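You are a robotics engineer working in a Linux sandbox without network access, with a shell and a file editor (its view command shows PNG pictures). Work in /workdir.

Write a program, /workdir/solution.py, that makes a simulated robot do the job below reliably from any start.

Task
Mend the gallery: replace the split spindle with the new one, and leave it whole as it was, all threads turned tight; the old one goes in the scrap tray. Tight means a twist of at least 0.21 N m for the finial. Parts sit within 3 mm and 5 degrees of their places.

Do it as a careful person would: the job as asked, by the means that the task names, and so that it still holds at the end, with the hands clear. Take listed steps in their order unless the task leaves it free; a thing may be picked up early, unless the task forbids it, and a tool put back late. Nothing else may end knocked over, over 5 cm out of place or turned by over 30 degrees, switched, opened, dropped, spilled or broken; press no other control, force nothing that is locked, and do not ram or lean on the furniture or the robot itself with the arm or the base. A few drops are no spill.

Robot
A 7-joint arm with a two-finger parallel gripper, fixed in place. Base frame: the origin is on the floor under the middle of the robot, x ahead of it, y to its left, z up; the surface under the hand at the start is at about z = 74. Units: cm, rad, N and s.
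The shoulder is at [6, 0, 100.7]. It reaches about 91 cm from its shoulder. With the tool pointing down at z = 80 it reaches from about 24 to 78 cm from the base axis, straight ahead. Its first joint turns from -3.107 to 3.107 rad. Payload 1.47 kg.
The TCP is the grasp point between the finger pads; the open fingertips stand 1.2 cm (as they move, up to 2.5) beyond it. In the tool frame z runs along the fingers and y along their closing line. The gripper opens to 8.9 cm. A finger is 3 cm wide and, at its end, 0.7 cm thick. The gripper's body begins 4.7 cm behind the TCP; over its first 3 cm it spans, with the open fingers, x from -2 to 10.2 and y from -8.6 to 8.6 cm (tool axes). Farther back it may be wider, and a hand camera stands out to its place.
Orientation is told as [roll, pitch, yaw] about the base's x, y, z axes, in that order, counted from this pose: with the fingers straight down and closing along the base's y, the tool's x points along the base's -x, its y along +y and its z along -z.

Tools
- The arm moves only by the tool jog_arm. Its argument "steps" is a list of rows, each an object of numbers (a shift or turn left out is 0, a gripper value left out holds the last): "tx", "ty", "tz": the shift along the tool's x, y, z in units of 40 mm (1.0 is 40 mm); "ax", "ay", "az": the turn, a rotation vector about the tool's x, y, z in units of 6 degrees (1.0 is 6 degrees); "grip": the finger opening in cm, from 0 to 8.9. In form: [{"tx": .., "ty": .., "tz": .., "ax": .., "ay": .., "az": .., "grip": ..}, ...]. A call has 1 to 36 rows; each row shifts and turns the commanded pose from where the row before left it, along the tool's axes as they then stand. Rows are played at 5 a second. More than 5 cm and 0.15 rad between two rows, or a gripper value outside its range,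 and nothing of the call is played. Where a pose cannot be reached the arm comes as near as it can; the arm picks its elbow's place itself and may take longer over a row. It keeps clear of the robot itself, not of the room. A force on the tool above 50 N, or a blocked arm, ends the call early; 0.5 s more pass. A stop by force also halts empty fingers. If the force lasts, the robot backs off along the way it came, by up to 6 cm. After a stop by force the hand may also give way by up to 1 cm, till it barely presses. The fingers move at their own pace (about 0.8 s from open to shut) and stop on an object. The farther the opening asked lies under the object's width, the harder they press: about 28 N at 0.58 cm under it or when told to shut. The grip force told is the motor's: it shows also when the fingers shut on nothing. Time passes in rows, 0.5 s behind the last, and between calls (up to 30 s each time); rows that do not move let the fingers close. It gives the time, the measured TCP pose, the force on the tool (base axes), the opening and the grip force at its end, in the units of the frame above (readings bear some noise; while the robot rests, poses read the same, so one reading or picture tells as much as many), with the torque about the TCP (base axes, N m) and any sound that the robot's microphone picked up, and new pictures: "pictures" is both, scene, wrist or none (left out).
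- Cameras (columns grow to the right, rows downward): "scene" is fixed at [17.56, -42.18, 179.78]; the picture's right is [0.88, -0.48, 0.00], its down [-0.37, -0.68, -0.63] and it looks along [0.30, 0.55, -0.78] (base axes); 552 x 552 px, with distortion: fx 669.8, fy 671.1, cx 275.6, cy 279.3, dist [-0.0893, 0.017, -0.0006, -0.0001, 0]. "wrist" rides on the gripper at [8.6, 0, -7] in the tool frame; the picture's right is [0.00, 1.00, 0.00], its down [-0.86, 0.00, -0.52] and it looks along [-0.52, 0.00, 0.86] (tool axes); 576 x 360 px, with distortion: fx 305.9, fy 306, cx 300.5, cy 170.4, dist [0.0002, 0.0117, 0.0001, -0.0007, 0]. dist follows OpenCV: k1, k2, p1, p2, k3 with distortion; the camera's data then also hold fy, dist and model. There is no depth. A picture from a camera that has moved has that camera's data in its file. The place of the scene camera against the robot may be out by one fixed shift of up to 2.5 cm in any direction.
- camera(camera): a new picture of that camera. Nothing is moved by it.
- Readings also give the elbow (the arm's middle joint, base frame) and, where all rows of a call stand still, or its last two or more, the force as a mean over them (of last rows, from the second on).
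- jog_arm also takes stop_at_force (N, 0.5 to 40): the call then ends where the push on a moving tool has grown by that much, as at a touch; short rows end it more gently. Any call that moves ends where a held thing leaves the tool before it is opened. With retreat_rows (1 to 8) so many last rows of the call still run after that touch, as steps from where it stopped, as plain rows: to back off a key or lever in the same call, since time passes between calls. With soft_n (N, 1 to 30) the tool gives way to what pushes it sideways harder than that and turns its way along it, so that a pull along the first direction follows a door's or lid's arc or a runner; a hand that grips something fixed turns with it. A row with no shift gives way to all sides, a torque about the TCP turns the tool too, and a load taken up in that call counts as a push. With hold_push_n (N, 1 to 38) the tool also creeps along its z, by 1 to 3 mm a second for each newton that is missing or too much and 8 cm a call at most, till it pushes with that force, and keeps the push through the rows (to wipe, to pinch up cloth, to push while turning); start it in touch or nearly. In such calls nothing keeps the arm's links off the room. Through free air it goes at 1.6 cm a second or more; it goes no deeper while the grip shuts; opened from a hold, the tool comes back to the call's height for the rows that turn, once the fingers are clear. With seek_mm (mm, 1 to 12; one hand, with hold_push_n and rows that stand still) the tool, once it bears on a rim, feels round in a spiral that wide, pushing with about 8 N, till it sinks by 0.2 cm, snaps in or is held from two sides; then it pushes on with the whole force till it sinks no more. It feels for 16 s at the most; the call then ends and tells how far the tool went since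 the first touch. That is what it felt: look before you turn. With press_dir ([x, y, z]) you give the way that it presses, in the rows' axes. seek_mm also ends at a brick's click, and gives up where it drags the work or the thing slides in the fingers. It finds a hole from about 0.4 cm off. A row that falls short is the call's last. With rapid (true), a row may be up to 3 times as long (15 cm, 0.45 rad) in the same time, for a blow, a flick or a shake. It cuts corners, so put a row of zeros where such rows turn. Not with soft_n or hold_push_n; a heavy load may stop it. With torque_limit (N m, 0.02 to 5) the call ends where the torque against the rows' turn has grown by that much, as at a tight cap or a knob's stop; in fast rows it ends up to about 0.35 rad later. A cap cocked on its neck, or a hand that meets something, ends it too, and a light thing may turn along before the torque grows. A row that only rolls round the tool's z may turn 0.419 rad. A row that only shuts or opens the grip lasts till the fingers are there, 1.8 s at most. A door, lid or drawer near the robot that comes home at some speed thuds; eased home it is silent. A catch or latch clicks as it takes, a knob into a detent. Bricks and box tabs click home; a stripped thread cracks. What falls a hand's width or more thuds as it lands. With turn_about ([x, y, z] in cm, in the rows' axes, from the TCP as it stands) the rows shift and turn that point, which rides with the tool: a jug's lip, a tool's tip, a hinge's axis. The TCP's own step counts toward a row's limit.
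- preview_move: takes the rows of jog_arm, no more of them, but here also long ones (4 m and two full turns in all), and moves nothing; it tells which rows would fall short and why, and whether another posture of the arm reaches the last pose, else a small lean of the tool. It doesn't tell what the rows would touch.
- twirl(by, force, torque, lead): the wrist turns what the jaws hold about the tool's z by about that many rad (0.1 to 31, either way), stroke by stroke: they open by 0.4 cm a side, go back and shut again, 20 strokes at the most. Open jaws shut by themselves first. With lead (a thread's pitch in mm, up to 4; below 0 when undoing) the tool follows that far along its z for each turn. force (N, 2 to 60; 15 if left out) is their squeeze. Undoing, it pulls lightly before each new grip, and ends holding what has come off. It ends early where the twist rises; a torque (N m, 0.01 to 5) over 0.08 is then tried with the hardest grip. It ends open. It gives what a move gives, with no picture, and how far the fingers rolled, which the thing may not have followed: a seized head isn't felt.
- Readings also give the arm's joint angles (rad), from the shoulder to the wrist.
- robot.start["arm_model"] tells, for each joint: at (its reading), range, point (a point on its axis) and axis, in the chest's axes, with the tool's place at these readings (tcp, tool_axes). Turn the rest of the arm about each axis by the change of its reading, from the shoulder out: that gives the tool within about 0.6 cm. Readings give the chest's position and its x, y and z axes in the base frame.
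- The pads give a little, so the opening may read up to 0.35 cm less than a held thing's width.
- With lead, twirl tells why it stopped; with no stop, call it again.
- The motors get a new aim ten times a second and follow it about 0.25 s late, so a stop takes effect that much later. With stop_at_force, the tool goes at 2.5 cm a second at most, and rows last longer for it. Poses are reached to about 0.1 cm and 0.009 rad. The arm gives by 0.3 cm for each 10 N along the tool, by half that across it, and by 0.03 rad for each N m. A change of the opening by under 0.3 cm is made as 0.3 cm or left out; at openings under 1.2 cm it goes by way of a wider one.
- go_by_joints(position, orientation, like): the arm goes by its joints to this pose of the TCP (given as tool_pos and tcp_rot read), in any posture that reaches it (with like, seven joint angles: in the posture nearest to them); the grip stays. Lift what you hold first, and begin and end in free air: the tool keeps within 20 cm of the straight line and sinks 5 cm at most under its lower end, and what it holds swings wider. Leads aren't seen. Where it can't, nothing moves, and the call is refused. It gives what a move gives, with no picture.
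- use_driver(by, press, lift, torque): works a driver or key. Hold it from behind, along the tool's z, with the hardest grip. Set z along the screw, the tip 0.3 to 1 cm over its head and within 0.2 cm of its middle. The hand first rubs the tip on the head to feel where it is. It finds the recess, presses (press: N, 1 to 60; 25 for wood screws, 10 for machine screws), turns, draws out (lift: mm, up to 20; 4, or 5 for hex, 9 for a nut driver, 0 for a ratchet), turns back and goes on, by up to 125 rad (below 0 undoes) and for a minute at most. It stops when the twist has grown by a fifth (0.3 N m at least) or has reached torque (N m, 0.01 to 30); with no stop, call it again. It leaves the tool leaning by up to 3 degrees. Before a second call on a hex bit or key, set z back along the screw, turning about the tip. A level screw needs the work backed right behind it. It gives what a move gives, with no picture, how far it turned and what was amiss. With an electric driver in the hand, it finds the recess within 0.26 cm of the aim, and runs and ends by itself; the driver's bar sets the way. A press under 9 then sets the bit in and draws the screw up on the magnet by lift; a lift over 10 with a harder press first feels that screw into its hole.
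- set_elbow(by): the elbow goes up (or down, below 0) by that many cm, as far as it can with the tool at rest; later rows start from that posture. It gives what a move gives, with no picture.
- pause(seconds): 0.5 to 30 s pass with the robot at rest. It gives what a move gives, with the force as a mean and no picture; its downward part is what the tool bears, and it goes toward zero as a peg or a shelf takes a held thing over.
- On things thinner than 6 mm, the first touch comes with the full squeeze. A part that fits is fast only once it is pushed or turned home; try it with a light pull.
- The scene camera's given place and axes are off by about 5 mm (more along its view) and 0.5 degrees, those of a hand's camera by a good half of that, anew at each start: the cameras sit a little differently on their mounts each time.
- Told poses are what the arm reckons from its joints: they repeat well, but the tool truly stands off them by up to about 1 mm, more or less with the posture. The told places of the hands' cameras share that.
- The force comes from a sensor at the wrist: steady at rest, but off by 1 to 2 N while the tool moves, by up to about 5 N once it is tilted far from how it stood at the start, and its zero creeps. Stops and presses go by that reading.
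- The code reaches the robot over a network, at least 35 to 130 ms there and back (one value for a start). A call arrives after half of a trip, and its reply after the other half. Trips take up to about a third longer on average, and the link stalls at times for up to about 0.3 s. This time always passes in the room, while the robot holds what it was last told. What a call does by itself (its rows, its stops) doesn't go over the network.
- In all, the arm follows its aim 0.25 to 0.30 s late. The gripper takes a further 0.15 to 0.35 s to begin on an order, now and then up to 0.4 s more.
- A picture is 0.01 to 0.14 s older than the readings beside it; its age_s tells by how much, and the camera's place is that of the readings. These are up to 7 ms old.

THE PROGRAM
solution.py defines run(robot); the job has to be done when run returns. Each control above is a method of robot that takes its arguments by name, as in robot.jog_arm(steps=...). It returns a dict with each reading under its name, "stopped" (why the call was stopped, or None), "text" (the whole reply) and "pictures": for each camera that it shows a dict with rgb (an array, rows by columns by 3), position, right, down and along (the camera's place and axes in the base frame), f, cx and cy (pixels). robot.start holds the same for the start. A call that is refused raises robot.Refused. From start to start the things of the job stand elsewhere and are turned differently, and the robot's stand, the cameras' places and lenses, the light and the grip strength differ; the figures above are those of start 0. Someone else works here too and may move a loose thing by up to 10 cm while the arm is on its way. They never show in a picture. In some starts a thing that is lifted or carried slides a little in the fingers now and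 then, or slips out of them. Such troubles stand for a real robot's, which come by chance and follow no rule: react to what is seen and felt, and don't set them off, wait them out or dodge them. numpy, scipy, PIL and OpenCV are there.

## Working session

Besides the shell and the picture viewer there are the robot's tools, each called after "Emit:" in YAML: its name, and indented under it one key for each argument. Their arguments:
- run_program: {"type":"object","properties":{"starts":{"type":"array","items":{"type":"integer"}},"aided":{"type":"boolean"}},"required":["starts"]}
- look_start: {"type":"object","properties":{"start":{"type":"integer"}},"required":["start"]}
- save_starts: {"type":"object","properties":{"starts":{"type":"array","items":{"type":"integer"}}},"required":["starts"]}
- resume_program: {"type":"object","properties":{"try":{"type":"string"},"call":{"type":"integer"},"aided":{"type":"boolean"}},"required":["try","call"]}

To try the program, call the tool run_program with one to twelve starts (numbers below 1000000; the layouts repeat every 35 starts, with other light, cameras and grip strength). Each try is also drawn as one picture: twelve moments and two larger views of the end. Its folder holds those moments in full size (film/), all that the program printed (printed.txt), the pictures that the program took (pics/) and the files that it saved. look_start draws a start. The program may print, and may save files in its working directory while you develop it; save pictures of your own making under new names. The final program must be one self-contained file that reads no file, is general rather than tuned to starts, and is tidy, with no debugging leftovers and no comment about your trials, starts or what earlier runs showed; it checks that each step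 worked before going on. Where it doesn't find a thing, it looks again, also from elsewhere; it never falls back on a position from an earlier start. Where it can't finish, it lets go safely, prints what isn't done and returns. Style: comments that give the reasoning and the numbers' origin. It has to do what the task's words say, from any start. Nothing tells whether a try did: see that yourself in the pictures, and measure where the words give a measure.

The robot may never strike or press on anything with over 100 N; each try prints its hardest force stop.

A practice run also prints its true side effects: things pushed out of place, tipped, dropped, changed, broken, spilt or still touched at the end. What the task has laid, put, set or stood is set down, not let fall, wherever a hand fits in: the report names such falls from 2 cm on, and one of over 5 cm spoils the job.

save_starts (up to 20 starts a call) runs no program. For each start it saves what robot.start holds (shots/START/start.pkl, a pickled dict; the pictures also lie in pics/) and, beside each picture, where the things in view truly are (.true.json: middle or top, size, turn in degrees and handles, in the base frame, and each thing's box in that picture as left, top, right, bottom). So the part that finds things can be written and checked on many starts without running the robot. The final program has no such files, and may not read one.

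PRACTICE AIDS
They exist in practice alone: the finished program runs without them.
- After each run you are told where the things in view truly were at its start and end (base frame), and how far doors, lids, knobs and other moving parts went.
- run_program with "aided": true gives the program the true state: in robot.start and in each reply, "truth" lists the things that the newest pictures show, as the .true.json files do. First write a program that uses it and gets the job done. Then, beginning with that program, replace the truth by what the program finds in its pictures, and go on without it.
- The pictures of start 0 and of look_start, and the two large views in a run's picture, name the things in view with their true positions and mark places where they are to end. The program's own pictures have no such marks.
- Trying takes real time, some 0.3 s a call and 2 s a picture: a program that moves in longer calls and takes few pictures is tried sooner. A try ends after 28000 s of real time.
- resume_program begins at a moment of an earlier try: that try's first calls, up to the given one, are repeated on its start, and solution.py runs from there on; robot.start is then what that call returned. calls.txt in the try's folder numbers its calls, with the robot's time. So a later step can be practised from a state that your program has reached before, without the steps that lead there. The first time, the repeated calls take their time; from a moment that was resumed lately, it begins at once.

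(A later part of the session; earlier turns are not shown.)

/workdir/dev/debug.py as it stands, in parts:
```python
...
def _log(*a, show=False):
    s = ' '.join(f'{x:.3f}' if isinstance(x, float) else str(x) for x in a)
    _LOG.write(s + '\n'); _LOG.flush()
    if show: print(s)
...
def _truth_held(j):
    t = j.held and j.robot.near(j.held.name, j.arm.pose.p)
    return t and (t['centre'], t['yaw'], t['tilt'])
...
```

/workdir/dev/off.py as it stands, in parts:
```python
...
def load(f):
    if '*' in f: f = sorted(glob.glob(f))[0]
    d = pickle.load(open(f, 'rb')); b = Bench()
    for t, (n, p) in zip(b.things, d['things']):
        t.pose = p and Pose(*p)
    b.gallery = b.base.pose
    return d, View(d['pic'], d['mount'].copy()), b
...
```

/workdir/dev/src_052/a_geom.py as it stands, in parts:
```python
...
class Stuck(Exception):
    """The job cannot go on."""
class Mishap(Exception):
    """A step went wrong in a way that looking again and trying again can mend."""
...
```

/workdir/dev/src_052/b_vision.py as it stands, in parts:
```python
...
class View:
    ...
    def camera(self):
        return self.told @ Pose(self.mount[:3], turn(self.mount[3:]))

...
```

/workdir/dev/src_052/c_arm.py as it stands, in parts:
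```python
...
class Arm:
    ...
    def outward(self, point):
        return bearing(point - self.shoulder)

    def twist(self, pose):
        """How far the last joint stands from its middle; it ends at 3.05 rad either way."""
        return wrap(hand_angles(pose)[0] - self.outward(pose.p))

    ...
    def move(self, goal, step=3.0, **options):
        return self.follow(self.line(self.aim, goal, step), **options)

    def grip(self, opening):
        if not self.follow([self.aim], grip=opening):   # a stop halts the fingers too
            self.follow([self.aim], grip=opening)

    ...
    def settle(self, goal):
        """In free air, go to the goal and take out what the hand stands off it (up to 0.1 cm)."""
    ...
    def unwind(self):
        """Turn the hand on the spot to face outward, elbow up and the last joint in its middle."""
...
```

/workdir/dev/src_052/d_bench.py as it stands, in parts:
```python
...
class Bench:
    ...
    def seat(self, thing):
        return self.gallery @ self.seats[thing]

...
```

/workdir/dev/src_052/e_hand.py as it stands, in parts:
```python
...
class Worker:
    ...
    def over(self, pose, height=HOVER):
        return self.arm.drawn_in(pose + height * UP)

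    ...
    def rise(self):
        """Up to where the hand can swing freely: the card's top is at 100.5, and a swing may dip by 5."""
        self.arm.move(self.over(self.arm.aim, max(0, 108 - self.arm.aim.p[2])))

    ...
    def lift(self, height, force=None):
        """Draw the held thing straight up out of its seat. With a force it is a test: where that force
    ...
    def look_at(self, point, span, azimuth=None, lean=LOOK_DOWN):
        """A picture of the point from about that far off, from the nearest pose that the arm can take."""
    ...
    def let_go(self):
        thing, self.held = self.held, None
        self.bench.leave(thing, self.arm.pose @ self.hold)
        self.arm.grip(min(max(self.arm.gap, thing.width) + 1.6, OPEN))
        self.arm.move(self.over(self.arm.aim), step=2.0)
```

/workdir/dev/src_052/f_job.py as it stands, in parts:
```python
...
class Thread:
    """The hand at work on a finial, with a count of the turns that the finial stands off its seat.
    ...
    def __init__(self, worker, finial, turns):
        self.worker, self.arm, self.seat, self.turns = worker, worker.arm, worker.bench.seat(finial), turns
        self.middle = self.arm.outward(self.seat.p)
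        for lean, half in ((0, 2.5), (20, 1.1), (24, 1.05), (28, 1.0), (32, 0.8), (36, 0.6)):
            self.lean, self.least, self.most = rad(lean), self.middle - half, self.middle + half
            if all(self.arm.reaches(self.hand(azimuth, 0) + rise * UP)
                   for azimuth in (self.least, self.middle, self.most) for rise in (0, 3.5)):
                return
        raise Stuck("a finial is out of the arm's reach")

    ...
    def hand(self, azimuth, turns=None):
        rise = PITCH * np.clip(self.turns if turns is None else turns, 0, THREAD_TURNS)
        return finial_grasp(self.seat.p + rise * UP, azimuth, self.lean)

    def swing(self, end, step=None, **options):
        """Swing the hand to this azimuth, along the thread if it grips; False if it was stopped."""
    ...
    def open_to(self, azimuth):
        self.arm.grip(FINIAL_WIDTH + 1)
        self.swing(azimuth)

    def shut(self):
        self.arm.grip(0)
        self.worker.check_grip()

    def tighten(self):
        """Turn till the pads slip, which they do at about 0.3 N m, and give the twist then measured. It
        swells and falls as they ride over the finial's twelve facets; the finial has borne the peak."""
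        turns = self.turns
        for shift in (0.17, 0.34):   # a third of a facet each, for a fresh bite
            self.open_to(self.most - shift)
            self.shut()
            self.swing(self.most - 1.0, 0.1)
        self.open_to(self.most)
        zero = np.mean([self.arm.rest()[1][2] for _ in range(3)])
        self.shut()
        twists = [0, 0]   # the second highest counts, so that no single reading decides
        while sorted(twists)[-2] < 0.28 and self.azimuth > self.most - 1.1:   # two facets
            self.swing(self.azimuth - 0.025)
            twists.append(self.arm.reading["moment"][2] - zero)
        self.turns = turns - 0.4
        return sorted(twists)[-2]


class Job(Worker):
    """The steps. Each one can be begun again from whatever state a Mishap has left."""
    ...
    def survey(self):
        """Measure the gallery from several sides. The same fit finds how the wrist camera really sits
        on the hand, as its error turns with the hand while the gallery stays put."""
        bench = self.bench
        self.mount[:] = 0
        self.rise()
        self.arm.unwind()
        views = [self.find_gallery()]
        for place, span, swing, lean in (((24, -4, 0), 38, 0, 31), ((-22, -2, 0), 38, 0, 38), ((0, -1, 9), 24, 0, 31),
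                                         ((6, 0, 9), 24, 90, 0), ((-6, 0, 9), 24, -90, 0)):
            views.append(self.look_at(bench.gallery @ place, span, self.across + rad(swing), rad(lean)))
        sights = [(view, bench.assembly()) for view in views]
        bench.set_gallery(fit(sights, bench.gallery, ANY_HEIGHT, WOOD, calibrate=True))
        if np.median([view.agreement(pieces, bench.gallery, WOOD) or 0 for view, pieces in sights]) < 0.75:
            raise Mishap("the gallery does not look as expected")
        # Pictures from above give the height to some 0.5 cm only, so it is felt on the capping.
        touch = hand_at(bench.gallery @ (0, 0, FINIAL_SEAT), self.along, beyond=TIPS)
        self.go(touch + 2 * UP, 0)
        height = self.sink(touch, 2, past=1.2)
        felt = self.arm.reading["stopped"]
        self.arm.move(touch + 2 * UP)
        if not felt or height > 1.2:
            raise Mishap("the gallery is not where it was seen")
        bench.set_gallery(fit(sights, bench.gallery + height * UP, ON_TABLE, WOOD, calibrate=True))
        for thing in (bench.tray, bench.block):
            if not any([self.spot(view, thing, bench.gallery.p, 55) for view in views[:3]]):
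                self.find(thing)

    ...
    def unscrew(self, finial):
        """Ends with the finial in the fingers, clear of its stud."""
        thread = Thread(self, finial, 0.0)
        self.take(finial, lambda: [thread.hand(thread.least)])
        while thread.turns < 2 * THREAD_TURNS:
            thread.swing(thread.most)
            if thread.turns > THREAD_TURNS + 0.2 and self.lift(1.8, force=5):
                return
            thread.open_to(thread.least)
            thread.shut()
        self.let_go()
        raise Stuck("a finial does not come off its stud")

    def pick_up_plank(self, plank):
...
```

```bash
cd /workdir/dev; python3 - <<'EOF'
p = 'src/f_job.py'; s = open(p).read()
s = s.replace('''        self.middle = self.arm.outward(self.seat.p)
        for lean''', '''        self.middle = self.arm.outward(self.seat.p)
        self.lowest = 0   # the count below which the hand follows the thread no farther down
        for lean''')
s = s.replace('''np.clip(self.turns if turns is None else turns, 0, THREAD_TURNS)''', '''np.clip(self.turns if turns is None else turns, self.lowest, THREAD_TURNS)''')
s = s.replace('''    def tighten(self):
''', '''    def loosen(self):
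        """From a grip, undo gently till a whole stroke meets no twist. A finial that is tighter than the
        pads can hold still gives a few degrees to each stroke, and most to the deepest grip."""
        self.swing(self.most, 0.13)
        for _ in range(30):
            self.open_to(self.least)
            self.shut()
            if self.swing(self.most, 0.13, torque_limit=0.15):
                return
            self.swing(self.most, 0.13)
            self.turns = self.lowest = -2   # the fingertips then clear the capping by 0.1
        self.worker.let_go()
        raise Stuck("a finial is too tight for the fingers")

    def tighten(self):
''')
s = s.replace('''        while thread.turns < 2 * THREAD_TURNS:
            thread.swing(thread.most)
            if thread.turns > THREAD_TURNS + 0.2 and self.lift(1.8, force=5):
                return
            thread.open_to(thread.least)
            thread.shut()
        self.let_go()
        raise Stuck("a finial does not come off its stud")
''', '''        thread.loosen()
        while thread.turns < 2 * THREAD_TURNS:
            thread.open_to(thread.least)
            thread.shut()
            thread.swing(thread.most)
            if thread.turns > THREAD_TURNS + 0.2 and self.lift(1.8, force=5):
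                return
        self.let_go()
        raise Mishap("a finial does not come off its stud")
''')
open(p, 'w').write(s)
EOF
cat > t_res.py <<'EOF'

_do = Job.do
def _resume(self):
    self.arm.grip(4.5); self.arm.move(self.over(self.arm.aim, 10))
    self.robot.start['pictures'] = {c: self.robot.rb.camera(camera=c)['pictures'][c] for c in ('wrist', 'scene')}
    _do(self)
Job.do = _resume
_shut = Thread.shut
def _shut2(self):
    _shut(self); _log('BITE', round(self.turns, 2), _truth_held(self.worker), show=self.lowest < 0)
Thread.shut = _shut2
EOF
diff src_052/f_job.py src/f_job.py; ./build.sh debug t_res
```

```text
26a27
>         self.lowest = 0   # the count below which the hand follows the thread no farther down
39c40
<         rise = PITCH * np.clip(self.turns if turns is None else turns, 0, THREAD_TURNS)
---
>         rise = PITCH * np.clip(self.turns if turns is None else turns, self.lowest, THREAD_TURNS)
61a63,76
>     def loosen(self):
>         """From a grip, undo gently till a whole stroke meets no twist. A finial that is tighter than the
>         pads can hold still gives a few degrees to each stroke, and most to the deepest grip."""
>         self.swing(self.most, 0.13)
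>         for _ in range(30):
>             self.open_to(self.least)
>             self.shut()
>             if self.swing(self.most, 0.13, torque_limit=0.15):
>                 return
>             self.swing(self.most, 0.13)
>             self.turns = self.lowest = -2   # the fingertips then clear the capping by 0.1
>         self.worker.let_go()
>         raise Stuck("a finial is too tight for the fingers")
> 
224a240
>         thread.loosen()
225a242,243
>             thread.open_to(thread.least)
>             thread.shut()
229,230d246
<             thread.open_to(thread.least)
<             thread.shut()
232c248
<         raise Stuck("a finial does not come off its stud")
---
>         raise Mishap("a finial does not come off its stud")
1606 /workdir/solution.py
```

Emit:
resume_program:
  try: "053_start120"
  call: 77
  aided: true

```text
start 120: the program ran to its end; ended at 761 s after 238 calls; force stops 0; side effects: none; picture: runs/080_start120/film.png
truly, at the start (base frame, cm): spindle middle [48.0, 41.0, 78.5], turned -90.0 degrees; spindle middle [48.0, 36.0, 78.5], turned -90.0 degrees; spindle middle [48.0, 31.0, 78.5], turned -90.0 degrees; spindle middle [46.9, 60.2, 78.7], turned -75.0 degrees; spindle middle [48.0, 21.0, 78.5], turned -90.0 degrees; top rail middle [48.0, 31.0, 82.0], turned -90.0 degrees; capping middle [48.0, 31.0, 83.2], turned -90.0 degrees; finial middle [48.0, 46.0, 85.7], turned -90.0 degrees; finial middle [48.0, 16.0, 85.7], turned -90.0 degrees; split spindle middle [48.0, 26.0, 78.5], turned -90.0 degrees; scrap tray top [52.0, 1.0, 74.4], turned -90.0 degrees
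truly, at the end (base frame, cm): spindle middle [48.0, 31.0, 78.5], turned -90.0 degrees; spindle middle [46.9, 60.2, 78.7], turned -75.0 degrees; spindle middle [48.0, 21.0, 78.5], turned -90.0 degrees; top rail middle [48.0, 31.0, 82.0], turned -90.0 degrees; capping middle [48.0, 31.0, 83.2], turned -90.0 degrees; finial middle [48.0, 46.0, 85.7], turned -118.0 degrees; finial middle [37.0, 2.1, 75.9], turned -124.0 degrees; split spindle middle [48.0, 26.0, 78.5], turned -90.0 degrees; scrap tray top [52.0, 1.0, 74.4], turned -90.0 degrees; spindle block middle [46.9, 60.2, 75.2], turned -70.0 degrees; leaflet middle [79.7, 31.1, 87.3], turned -88.0 degrees
Mishap: the fingers did not close on the finial.
BITE -2.000 ([48.0, 46.0, 85.7], -150.0, 0)
BITE -2.000 ([48.0, 46.0, 85.7], -149.0, 0)
BITE -2.000 ([48.0, 46.0, 85.7], -148.0, 0)
BITE -2.000 ([48.0, 46.0, 85.7], -147.0, 0)
BITE -2.000 ([48.0, 46.0, 85.7], -147.0, 0)
BITE -2.000 ([48.0, 46.0, 85.7], -146.0, 0)
BITE -2.000 ([48.0, 46.0, 85.7], -145.0, 0)
BITE -2.000 ([48.0, 46.0, 85.7], -144.0, 0)
BITE -2.000 ([48.0, 46.0, 85.7], -143.0, 0)
BITE -2.000 ([48.0, 46.0, 85.7], -143.0, 0)
BITE -2.000 ([48.0, 46.0, 85.7], -142.0, 0)
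BITE -2.000 ([48.0, 46.0, 85.7], -141.0, 0)
BITE -2.000 ([48.0, 46.0, 85.7], -138.0, 0)
BITE -2.000 ([48.0, 46.0, 85.7], -137.0, 0)
BITE -2.000 ([48.0, 46.0, 85.7], -136.0, 0)
BITE -2.000 ([48.0, 46.0, 85.7], -132.0, 0)
BITE -2.000 ([48.0, 46.0, 85.7], -131.0, 0)
BITE -2.000 ([48.0, 46.0, 85.7], -129.0, 0)
BITE -2.000 ([48.0, 46.0, 85.7], -127.0, 0)
BITE -2.000 ([48.0, 46.0, 85.7], -126.0, 0)
BITE -2.000 ([48.0, 46.0, 85.7], -125.0, 0)
BITE -2.000 ([48.0, 46.0, 85.7], -125.0, 0)
BITE -2.000 ([48.0, 46.0, 85.7], -124.0, 0)
BITE -2.000 ([48.0, 46.0, 85.7], -123.0, 0)
BITE -2.000 ([48.0, 46.0, 85.7], -122.0, 0)
BITE -2.000 ([48.0, 46.0, 85.7], -121.0, 0)
BITE -2.000 ([48.0, 46.0, 85.7], -120.0, 0)
BITE -2.000 ([48.0, 46.0, 85.7], -119.0, 0)
BITE -2.000 ([48.0, 46.0, 85.7], -119.0, 0)
Not done, as a finial is too tight for the fingers: take off the second finial; take off the capping; take off the top rail; put the split spindle in the scrap tray; fit the new spindle; put on the top rail; put on the capping; screw on the first finial; screw on the second finial; see the gallery whole.
```

```bash
cd /workdir/runs/080_start120; grep -n "GALLERY" log.txt; grep -n -A14 "BITE -2.000 (\[48.0, 46.0, 85.7\], -149" log.txt | cut -c1-220
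```

```text
43:GALLERY [48.01 31.05 74.01] -90.010 mount [-0.28  0.04 -0.45] [-0.09  0.1  -0.01]
105:BITE -2.000 ([48.0, 46.0, 85.7], -149.0, 0)
106-  #69 jog_arm 36 {'torque_limit': 0.15} 305.900 [48.01, 46.1, 86.41] F [0.2, 0.2, -0.5] M [0.03, -0.12, 0.11] gap 2.670 27.900 q [1.0, 0.6, -0.2, 1.5, 0.2, 1.1, 2.4] ['stopped in row 2: the torque grew by the amount 
107-  #70 jog_arm 36  313.800 [47.99, 46.03, 86.46] F [-1.8, -3.5, -0.4] M [0.09, -0.05, -0.26] gap 2.730 27.900 q [0.4, 0.7, 0.6, 1.5, -0.4, 1.1, -1.9] 
108-  #71 jog_arm 3  315.000 [48.06, 46.01, 86.46] F [-1.0, -2.7, -0.6] M [-0.01, -0.03, -0.34] gap 2.730 28.100 q [0.3, 0.7, 0.7, 1.5, -0.5, 1.1, -2.2] 
109-  #72 jog_arm 1  316.200 [48.03, 46.1, 86.54] F [-0.8, -0.1, -0.4] M [0.01, -0.14, 0.0] gap 3.750 0.000 q [0.3, 0.7, 0.7, 1.5, -0.5, 1.1, -2.2] 
110-  #73 jog_arm 14  319.600 [48.07, 46.07, 86.43] F [-0.3, -0.2, -0.5] M [0.0, -0.06, 0.02] gap 3.750 0.000 q [1.0, 0.6, -0.2, 1.5, 0.1, 1.1, 2.4] 
111-  #74 jog_arm 1  320.900 [48.02, 46.12, 86.48] F [0.7, 0.8, -0.6] M [0.0, 0.05, -0.04] gap 2.670 28.300 q [1.0, 0.6, -0.2, 1.5, 0.1, 1.1, 2.4] 
112-BITE -2.000 ([48.0, 46.0, 85.7], -148.0, 0)
113-  #75 jog_arm 36 {'torque_limit': 0.15} 321.800 [48.02, 46.13, 86.46] F [0.1, 0.2, -0.6] M [-0.02, -0.1, 0.13] gap 2.670 27.600 q [1.0, 0.6, -0.2, 1.5, 0.1, 1.1, 2.4] ['stopped in row 2: the torque grew by the amount
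114-  #76 jog_arm 36  329.600 [48.02, 46.0, 86.51] F [-3.1, -4.2, -0.2] M [0.0, -0.09, -0.28] gap 2.730 27.900 q [0.4, 0.7, 0.6, 1.5, -0.4, 1.1, -1.9] 
115-  #77 jog_arm 3  330.800 [48.1, 46.01, 86.52] F [-1.4, -3.6, -0.5] M [-0.03, -0.05, -0.27] gap 2.730 28.200 q [0.3, 0.7, 0.7, 1.5, -0.5, 1.1, -2.2] 
116-  #78 jog_arm 1  332.000 [48.03, 46.08, 86.53] F [-0.9, -0.5, -0.4] M [0.06, -0.14, 0.0] gap 3.750 0.000 q [0.3, 0.7, 0.7, 1.5, -0.5, 1.1, -2.2] 
117-  #79 jog_arm 14  335.500 [48.06, 46.1, 86.49] F [-0.4, 0.2, -0.8] M [-0.04, -0.08, 0.0] gap 3.750 0.100 q [1.0, 0.6, -0.2, 1.5, 0.1, 1.1, 2.4] 
118-  #80 jog_arm 1  336.900 [48.02, 46.12, 86.49] F [-1.9, -0.6, -0.6] M [0.0, -0.26, 0.05] gap 2.670 28.100 q [1.0, 0.6, -0.2, 1.5, 0.1, 1.1, 2.4] 
119-BITE -2.000 ([48.0, 46.0, 85.7], -147.0, 0)
```

```bash
cd /workdir/dev; python3 - <<'EOF'
p = 'src/f_job.py'; s = open(p).read()
old = s[s.index("    def loosen(self):"):s.index("    def tighten(self):")]
new = '''    def loosen(self):
        """From a grip, undo gently till a whole stroke meets no twist. A finial that is tighter than the
        pads can hold still gives a few degrees to each stroke, most to a brisk one from a deep grip."""
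        self.swing(self.most, 0.13)
        for _ in range(30):
            self.open_to(self.least)
            self.arm.settle(self.hand(self.least))
            self.shut()
            if self.swing(self.most, 0.13, torque_limit=0.15):
                return
            self.swing(self.most)
            self.turns = self.lowest = -3   # the fingertips then just skim the capping
        self.worker.let_go()
        raise Stuck("a finial is too tight for the fingers")

'''
s = s.replace(old, new)
open(p, 'w').write(s)
EOF
./build.sh debug t_res
```

```text
1607 /workdir/solution.py
```

Emit:
resume_program:
  try: "053_start120"
  call: 77
  aided: true

```text
start 120: the program ran to its end; ended at 1039 s after 498 calls; force stops 0; side effects: none; picture: runs/081_start120/film.png
truly, at the start (base frame, cm): spindle middle [48.0, 41.0, 78.5], turned -90.0 degrees; spindle middle [48.0, 36.0, 78.5], turned -90.0 degrees; spindle middle [48.0, 31.0, 78.5], turned -90.0 degrees; spindle middle [46.9, 60.2, 78.7], turned -75.0 degrees; spindle middle [48.0, 21.0, 78.5], turned -90.0 degrees; top rail middle [48.0, 31.0, 82.0], turned -90.0 degrees; capping middle [48.0, 31.0, 83.2], turned -90.0 degrees; finial middle [48.0, 46.0, 85.7], turned -90.0 degrees; finial middle [48.0, 16.0, 85.7], turned -90.0 degrees; split spindle middle [48.0, 26.0, 78.5], turned -90.0 degrees; scrap tray top [52.0, 1.0, 74.4], turned -90.0 degrees
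truly, at the end (base frame, cm): spindle middle [48.0, 41.0, 78.5], turned -90.0 degrees; spindle middle [48.0, 36.0, 78.5], turned -90.0 degrees; spindle middle [48.0, 31.0, 78.5], turned -90.0 degrees; spindle middle [48.0, 26.0, 78.5], turned -131.0 degrees; spindle middle [48.0, 21.0, 78.5], turned -90.0 degrees; top rail middle [48.0, 31.1, 82.0], turned -90.0 degrees; capping middle [48.1, 30.9, 83.2], turned -90.0 degrees; finial middle [48.0, 46.0, 85.7], turned -34.0 degrees; finial middle [48.0, 16.0, 85.7], turned 25.0 degrees; split spindle middle [49.9, 0.6, 75.3], turned -95.0 degrees; scrap tray top [52.1, 1.0, 74.4], turned -90.0 degrees; spindle block middle [46.9, 60.2, 75.2], turned -70.0 degrees; scrap tray middle [52.1, 1.0, 75.7], turned -90.0 degrees
Mishap: the fingers did not close on the finial.
BITE -3.000 ([48.0, 46.0, 85.7], -150.0, 0)
BITE -3.000 ([48.0, 46.0, 85.7], -136.0, 0)
BITE -3.000 ([48.0, 46.0, 85.7], -110.0, 0)
BITE -3.000 ([48.0, 46.0, 85.8], 136.0, 0)
BITE -2.200 ([48.0, 46.0, 85.9], 61.0, 0)
BITE -1.410 ([48.0, 46.0, 86.0], -13.0, 0)
BITE -0.610 ([48.0, 46.0, 86.0], -86.0, 0)
BITE 0.180 ([48.0, 46.0, 86.1], -160.0, 0)
BITE 0.980 ([48.0, 46.0, 86.2], 127.0, 0)
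BITE 1.770 ([48.0, 46.0, 86.3], 54.0, 0)
BITE 2.570 ([48.0, 46.0, 86.3], -19.0, 0)
BITE 3.370 ([48.0, 46.0, 86.3], -92.0, 0)
BITE 4.160 ([48.0, 46.0, 86.3], -166.0, 0)
BITE 4.960 ([48.0, 46.0, 86.3], 120.0, 0)
BITE 5.750 ([48.0, 46.0, 86.3], 46.0, 0)
TEXT 251 625.400 ['stopped in row 1: the held thing left the tool; the commanded pose is now the measured one']
Mishap: the top rail has slipped out of the fingers.
```

View /workdir/runs/081_start120/film.png

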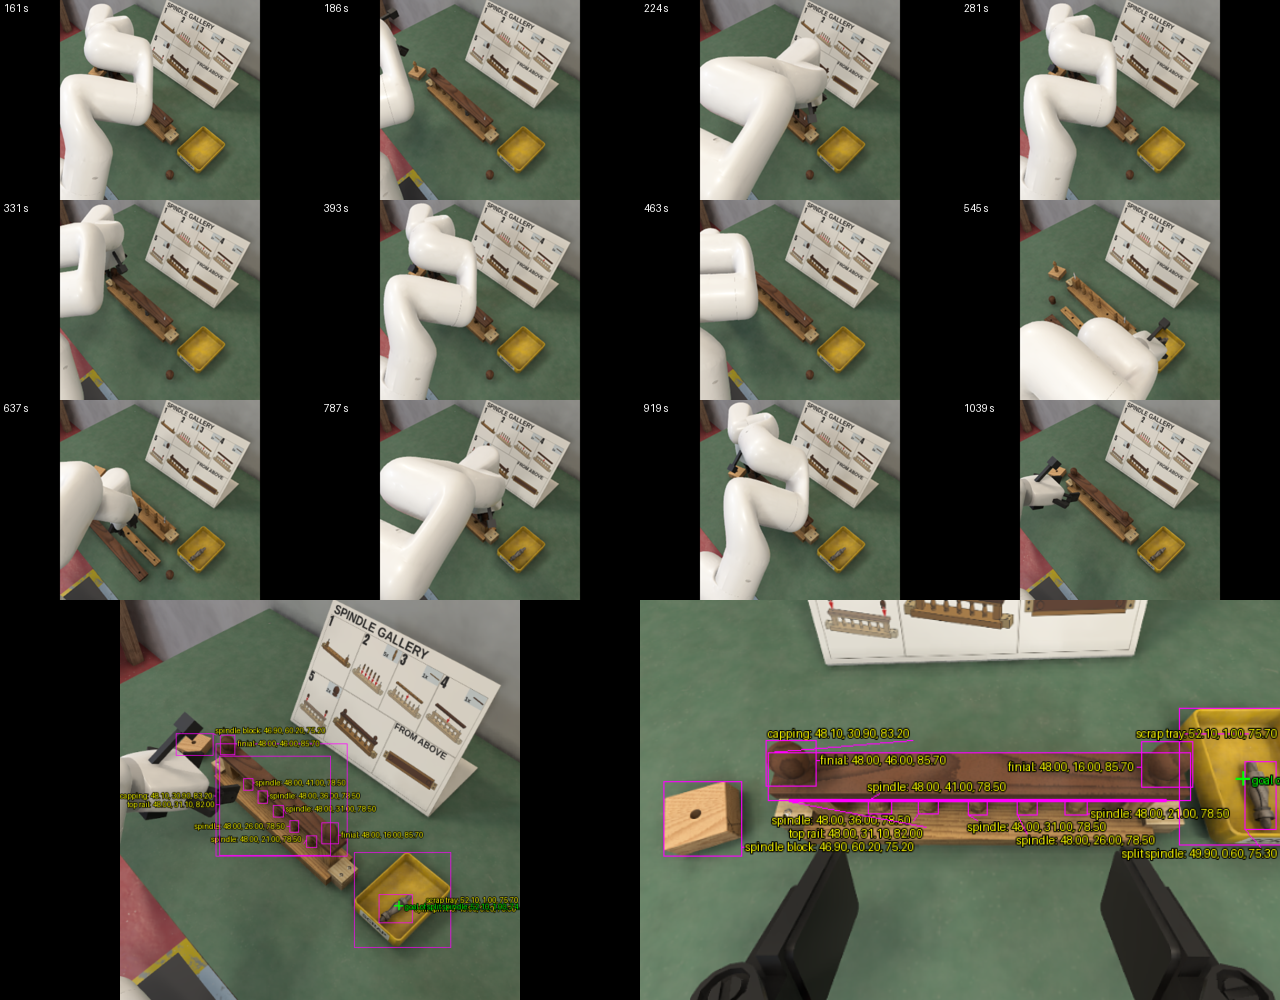

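```bash
cd /workdir/runs; for s in 101 104; do cat 052_start$s/printed.txt; ls 052_start$s/pics | tail -8; tail -12 052_start$s/calls.txt; done; cat /workdir/dev/src/b_vision.py
```

```text
Mishap: the capping is not seen in its place.
379_wrist.json
379_wrist.png
382_wrist.json
382_wrist.png
465_wrist.json
465_wrist.png
471_wrist.json
471_wrist.png
411 775.5 s jog_arm
412 776.3 s jog_arm
413 777.8 s jog_arm
414 779.0 s jog_arm
415 787.5 s jog_arm
416 788.7 s jog_arm
417 788.8 s camera
418 790.2 s jog_arm
419 794.1 s go_by_joints
420 797.5 s jog_arm
421 798.7 s jog_arm
422 798.8 s camera
Mishap: the capping is not seen in its place.
378_wrist.json
378_wrist.png
381_wrist.json
381_wrist.png
463_wrist.json
463_wrist.png
468_wrist.json
468_wrist.png
408 786.9 s jog_arm
409 787.8 s jog_arm
410 789.0 s jog_arm
411 790.2 s jog_arm
412 798.2 s jog_arm
413 799.5 s jog_arm
414 799.6 s camera
415 801.2 s jog_arm
416 805.4 s go_by_joints
417 809.3 s jog_arm
418 810.5 s jog_arm
419 810.6 s camera


# ---------------------------------------------------------------- sight

class View:
    """One picture, undistorted and sorted by colour. mount is the camera's shift and turn against
    its told pose; the wrist camera's views share one, which the gallery's fit fills in."""

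    def __init__(self, picture, mount):
        self.K = np.array([[picture["f"], 0, picture["cx"]],
                           [0, picture.get("fy", picture["f"]), picture["cy"]], [0, 0, 1.0]])
        rgb = cv2.undistort(np.asarray(picture["rgb"], np.float32), self.K,
                            np.array(picture.get("dist", [0] * 5), float))
        axes = np.column_stack([picture["right"], picture["down"], picture["along"]])
        self.told, self.mount = Pose(picture["position"], turn(turn_of(axes))), mount
        logs = np.log(cv2.GaussianBlur(rgb, (0, 0), 0.8) + 4)
        red, blue, light = logs[..., 0] - logs[..., 1], logs[..., 2] - logs[..., 1], logs[..., 1]
        green = (red < -0.08) & (blue < -0.03) & (light > 3.6)
        table = [np.median(x[green]) for x in (red, blue, light)] if green.any() else (-0.2, -0.23, 4.7)
        self.red, self.blue, self.light = red - table[0], blue - table[1], light - table[2]
        self.table = (self.red < 0.12) & (abs(self.blue) < 0.2) & (self.light > -1.4)
        # Zero on the table, lit or shaded, and linear in the pixels: its slope marks an edge fairly.
        self.excess = rgb[..., 0] - np.exp(table[0]) * rgb[..., 1]

    @property
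    def camera(self):
        return self.told @ Pose(self.mount[:3], turn(self.mount[3:]))

    def project(self, points):
        """Pixels of points in the base frame, and the points in the camera's frame."""
        seen = self.camera.inv() @ points
        return (seen @ self.K.T)[..., :2] / np.maximum(seen[..., 2:], 1e-3), seen

    def mask(self, colour):
        # The fingers are as grey as the split spindle, but much darker.
        floor = -0.9 if colour == GREY else -9
        return (self.red > colour[0]) & (self.blue > colour[1]) & (self.blue < colour[2]) & (self.light > floor)

    def at(self, image, points):
        """The image's values where these points (rows by columns by 3) show; 0 outside it."""
        return sample(image, self.project(points)[0])

    def hulls(self, pieces, pose):
        """For each piece in front of the camera, its outline's corners: points, pixels and depths."""
        for piece in pieces:
            points = pose @ piece
            pixels, seen = self.project(points)
            if seen[:, 2].min() > 1:
                corners = cv2.convexHull(pixels.astype(np.float32), returnPoints=False)[:, 0]
                yield points[corners], pixels[corners], seen[corners, 2]

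    def cover(self, things, grow=0):
        """The pixels that these things fill."""
        image = np.zeros(self.red.shape, np.uint8)
        for thing in things:
            for _, pixels, _ in self.hulls(thing.pieces, thing.pose):
                fill(image, pixels)
        return cv2.dilate(image, np.ones((2 * grow + 1,) * 2, np.uint8)) > 0

    def outline(self, pieces, pose):
        """Points every 3 pixels along a shape's outline, with their outward directions in the picture."""
        image = np.zeros(self.red.shape, np.uint8)
        found, normals = [np.zeros((0, 3))], [np.zeros((0, 2))]
        for points, pixels, depth in self.hulls(pieces, pose):
            fill(image, pixels)
            sides = np.roll(pixels, -1, 0) - pixels
            lengths = np.linalg.norm(sides, axis=1) + 1e-9
            run = np.r_[0, np.cumsum(lengths)]
            stations = np.arange(1.5, run[-1], 3.0)
            a = np.searchsorted(run, stations) - 1
            b = (a + 1) % len(points)
            share = (stations - run[a]) / lengths[a]
            share = share / depth[b] / ((1 - share) / depth[a] + share / depth[b])   # undo the perspective
            found.append(points[a] + share[:, None] * (points[b] - points[a]))
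            normals.append(sides[a, ::-1] * [1, -1] / lengths[a, None])
        points, normals = np.vstack(found), np.vstack(normals)
        pixels = self.project(points)[0]
        keep = np.all((pixels > 8) & (pixels < np.array(image.shape[::-1]) - 9), axis=1)
        points, normals, pixels = points[keep], normals[keep], pixels[keep]
        keep = across(image, pixels, normals, [1.8, 3.5]).max(1) < 0.3   # not inside another piece
        return points[keep], normals[keep]

    def edges(self, pixels, normals, reach, colour):
        """How far out along each normal the colour gives way to the table, and whether it does."""
        steps = np.arange(-reach - 3, reach + 3.1, 0.5)
        inside, outside, excess = (across(image, pixels, normals, steps)
                                   for image in (self.mask(colour), self.table, self.excess))
        middles = steps[6:-6]
        strength = np.maximum(excess[:, 4:-8] - excess[:, 8:-4], 0) * np.exp(-0.5 * (middles / reach) ** 2)
        strength *= (inside[:, 1:-11] > 0.5) & (outside[:, 11:-1] > 0.5)
        best = strength.argmax(1)
        window = np.take_along_axis(excess, best[:, None] + np.arange(1, 12), 1)
        slope = np.maximum(window[:, :-2] - window[:, 2:], 0) ** 2 + 1e-9
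        return middles[best] + slope @ np.arange(-2, 2.1, 0.5) / slope.sum(1), strength.max(1) > 0

    def agreement(self, pieces, pose, colour, others=()):
        """The share of a shape's outline that the picture bears out, among the part that it can
        judge; None where that is too little, as when the shape is hidden or out of view."""
        points, normals = self.outline(pieces, pose)
        pixels = self.project(points)[0]
        offset, found = self.edges(pixels, normals, 4, colour)
        good = found & (abs(offset) < 2)   # a side in deep shade can pass for table
        empty = across(self.table, pixels, normals, [-3])[:, 0] > 0.5
        spilt = across(self.mask(colour) & ~self.cover(others, 3), pixels, normals, [3])[:, 0] > 0.5
        judged = good | empty | spilt | found
        return good.sum() / judged.sum() if judged.sum() > max(12, 0.3 * len(points)) else None


def fill(image, corners):
    cv2.fillConvexPoly(image, np.round(corners * 8).astype(np.int32), 1, shift=3)


def sample(image, pixels):
    if not pixels.size:
        return np.zeros(pixels.shape[:2])
    pixels = np.clip(pixels, -9, 9999).astype(np.float32)
    return cv2.remap(image.astype(np.float32), pixels[..., 0], pixels[..., 1], cv2.INTER_LINEAR)


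def across(image, pixels, normals, steps):
    return sample(image, pixels[:, None] + normals[:, None] * np.array(steps, float)[:, None])


# Freedoms of a fit: rows of (shift, turn) in the base frame, each as long as it is likely to be off.
ON_TABLE = np.diag([1, 1, 0, 0, 0, 0.2])[[0, 1, 5]]
ANY_HEIGHT = np.diag([1, 1, 1, 0, 0, 0.2])[[0, 1, 2, 5]]
MOUNT_DOUBT = np.array([0.3] * 3 + [rad(0.3)] * 3)   # as the robot's description gives it


def fit(sights, pose, freedoms, colour, reach=0.8, calibrate=False):
    """Move a pose till the outline lies on the edges in all (view, pieces) pairs: Gauss-Newton with
    a search band that narrows from reach (cm). With calibrate, the views' mount is fitted too."""
    mount = sights[0][0].mount
    n = len(freedoms)
    gone = np.zeros(n)
    for band in reach * np.array([1, 1, 0.6, 0.4, 0.2, 0, 0]):
        # An edge point counts as good to 2 pixels only, as its neighbours err along with it.
        lhs, rhs = 4 * np.eye(n + 6), -4 * np.r_[gone, mount / MOUNT_DOUBT * calibrate]
        for view, pieces in sights:
            points, normals = view.outline(pieces, pose)
            if not len(points):
                continue
            pixels, seen = view.project(points)
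            width = int(np.clip(band * view.K[0, 0] / np.median(seen[:, 2]), 3, 30))
            offset, found = view.edges(pixels, normals, width, colour)
            pull = np.column_stack([normals * np.diag(view.K)[:2],
                                    -np.sum(normals * (pixels - view.K[:2, 2]), 1)]) / seen[:, 2:]
            outer = pull @ view.camera.R.T
            slopes = np.hstack([np.hstack([outer, np.cross(points - pose.p, outer)]) @ freedoms.T,
                                -np.hstack([pull, np.cross(seen, pull)]) * MOUNT_DOUBT * calibrate])
            weight = found / (1 + (4 * offset / width) ** 2)
            lhs += slopes.T @ (slopes * weight[:, None])
            rhs += slopes.T @ (offset * weight)
        step = np.linalg.solve(lhs, rhs)
        gone += step[:n]
        twist = step[:n] @ freedoms
        pose = Pose(pose.p + twist[:3], turn(twist[3:]) @ pose.R)
        mount += step[n:] * MOUNT_DOUBT
    return pose


def likely_places(view, colour, rest, centre, radius, others=(), count=3):
    """The poses within radius of centre (on the table) where the picture best shows the rest's patch
    in this colour with bare table round it, as (score, pose); 2 is a perfect score."""
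    length, width, height = rest.patch
    cell = 0.5 if length > 5 and width > 2.5 else 0.25
    line = np.arange(-radius, radius, cell)
    grid = np.dstack([*np.meshgrid(line, line), np.full((len(line),) * 2, height)]) + centre
    image = view.at((view.mask(colour).astype(float) - view.table) * ~view.cover(others, 2), grid)
    half = int((np.hypot(length, width) / 2 + 2) / cell)
    x, y = np.mgrid[-half:half + 1, -half:half + 1][::-1] * cell
    yaws = np.arange(0, rest.period, min(1.2 / length, 0.2))
    scores = []
    for yaw in yaws:
        out = np.maximum(abs(x * np.cos(yaw) + y * np.sin(yaw)) - length / 2,
                         abs(y * np.cos(yaw) - x * np.sin(yaw)) - width / 2)
        patch, ring = out < 0, (out > 0.5) & (out < 1.7)
        scores.append(cv2.filter2D(image, -1, patch / patch.sum() - ring / ring.sum(),
                                   borderType=cv2.BORDER_CONSTANT))
    best, which = np.max(scores, 0), np.argmax(scores, 0)
    places = []
    for _ in range(count):
        cell_at = np.unravel_index(best.argmax(), best.shape)
        if best[cell_at] < 0.6:
            break
        flips = (0, np.pi) if rest.period > np.pi else (0,)   # a patch does not tell head from foot
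        places += [(best[cell_at], Pose(grid[cell_at] - height * UP, turn(UP * (yaws[which[cell_at]] + flip)))
                    @ rest.pose) for flip in flips]
        best[np.linalg.norm(grid - grid[cell_at], axis=2) < max(width, length / 2)] = 0
    return places
```

```bash
cd /workdir/runs; python3 - <<'EOF'
from PIL import Image
fs = ['052_start101/pics/465_wrist.png','052_start101/pics/471_wrist.png','052_start104/pics/463_wrist.png','052_start104/pics/468_wrist.png']
im = Image.new('RGB', (1152, 720))
for i, f in enumerate(fs): im.paste(Image.open(f), (576 * (i % 2), 360 * (i // 2)))
im.save('/workdir/dev/m_insp.png')
import json
for f in fs: print({k: v for k, v in json.load(open(f.replace('png','json'))).items() if k in ('position','along','age_s')})
EOF
```

```text
{'position': [40.31, 25.8, 109.52], 'along': [0.4067, 0.007, -0.9136], 'age_s': 0.039}
{'position': [40.31, 26.07, 109.44], 'along': [0.405, -0.0026, -0.9143], 'age_s': 0.041}
{'position': [45.33, 20.93, 109.39], 'along': [0.4055, 0.0005, -0.9141], 'age_s': 0.028}
{'position': [45.37, 20.91, 109.4], 'along': [0.4034, 0.0004, -0.915], 'age_s': 0.05}
```

View /workdir/dev/m_insp.png

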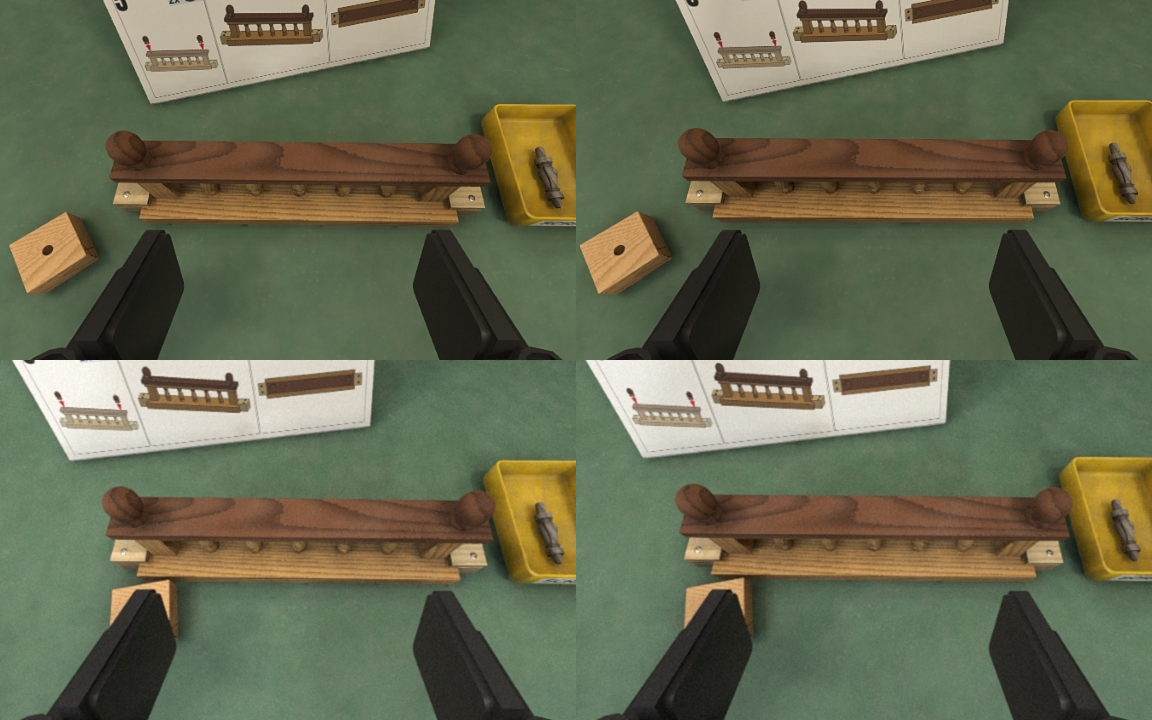

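```bash
cd /workdir/dev; python3 - <<'EOF'
p = 'src/f_job.py'; s = open(p).read()
old = '''        bench = self.bench
        view = self.look_at(bench.gallery @ (0, 0, 6), 32, self.across, rad(55))
'''
new = '''        bench = self.bench
        self.rise()
        self.arm.unwind()   # the camera's told place errs with the posture, so keep to that of the survey
        view = self.look_at(bench.gallery @ (0, 0, 6), 32, self.across, rad(55))
'''
assert old in s
open(p, 'w').write(s.replace(old, new))
EOF
./build.sh; rm -rf src_082; cp -r src src_082; md5sum /workdir/solution.py; awk 'length > 120' /workdir/solution.py | wc -l; grep -n -i -E "truth|debug|open\(|pickle|import os|start [0-9]|trial" /workdir/solution.py; python3 -m pyflakes /workdir/solution.py 2>&1 | head
```

```text
1463 /workdir/solution.py
b84a11948ee79a8a153231981f1b10d5  /workdir/solution.py
0
python3.13: No module named pyflakes
```

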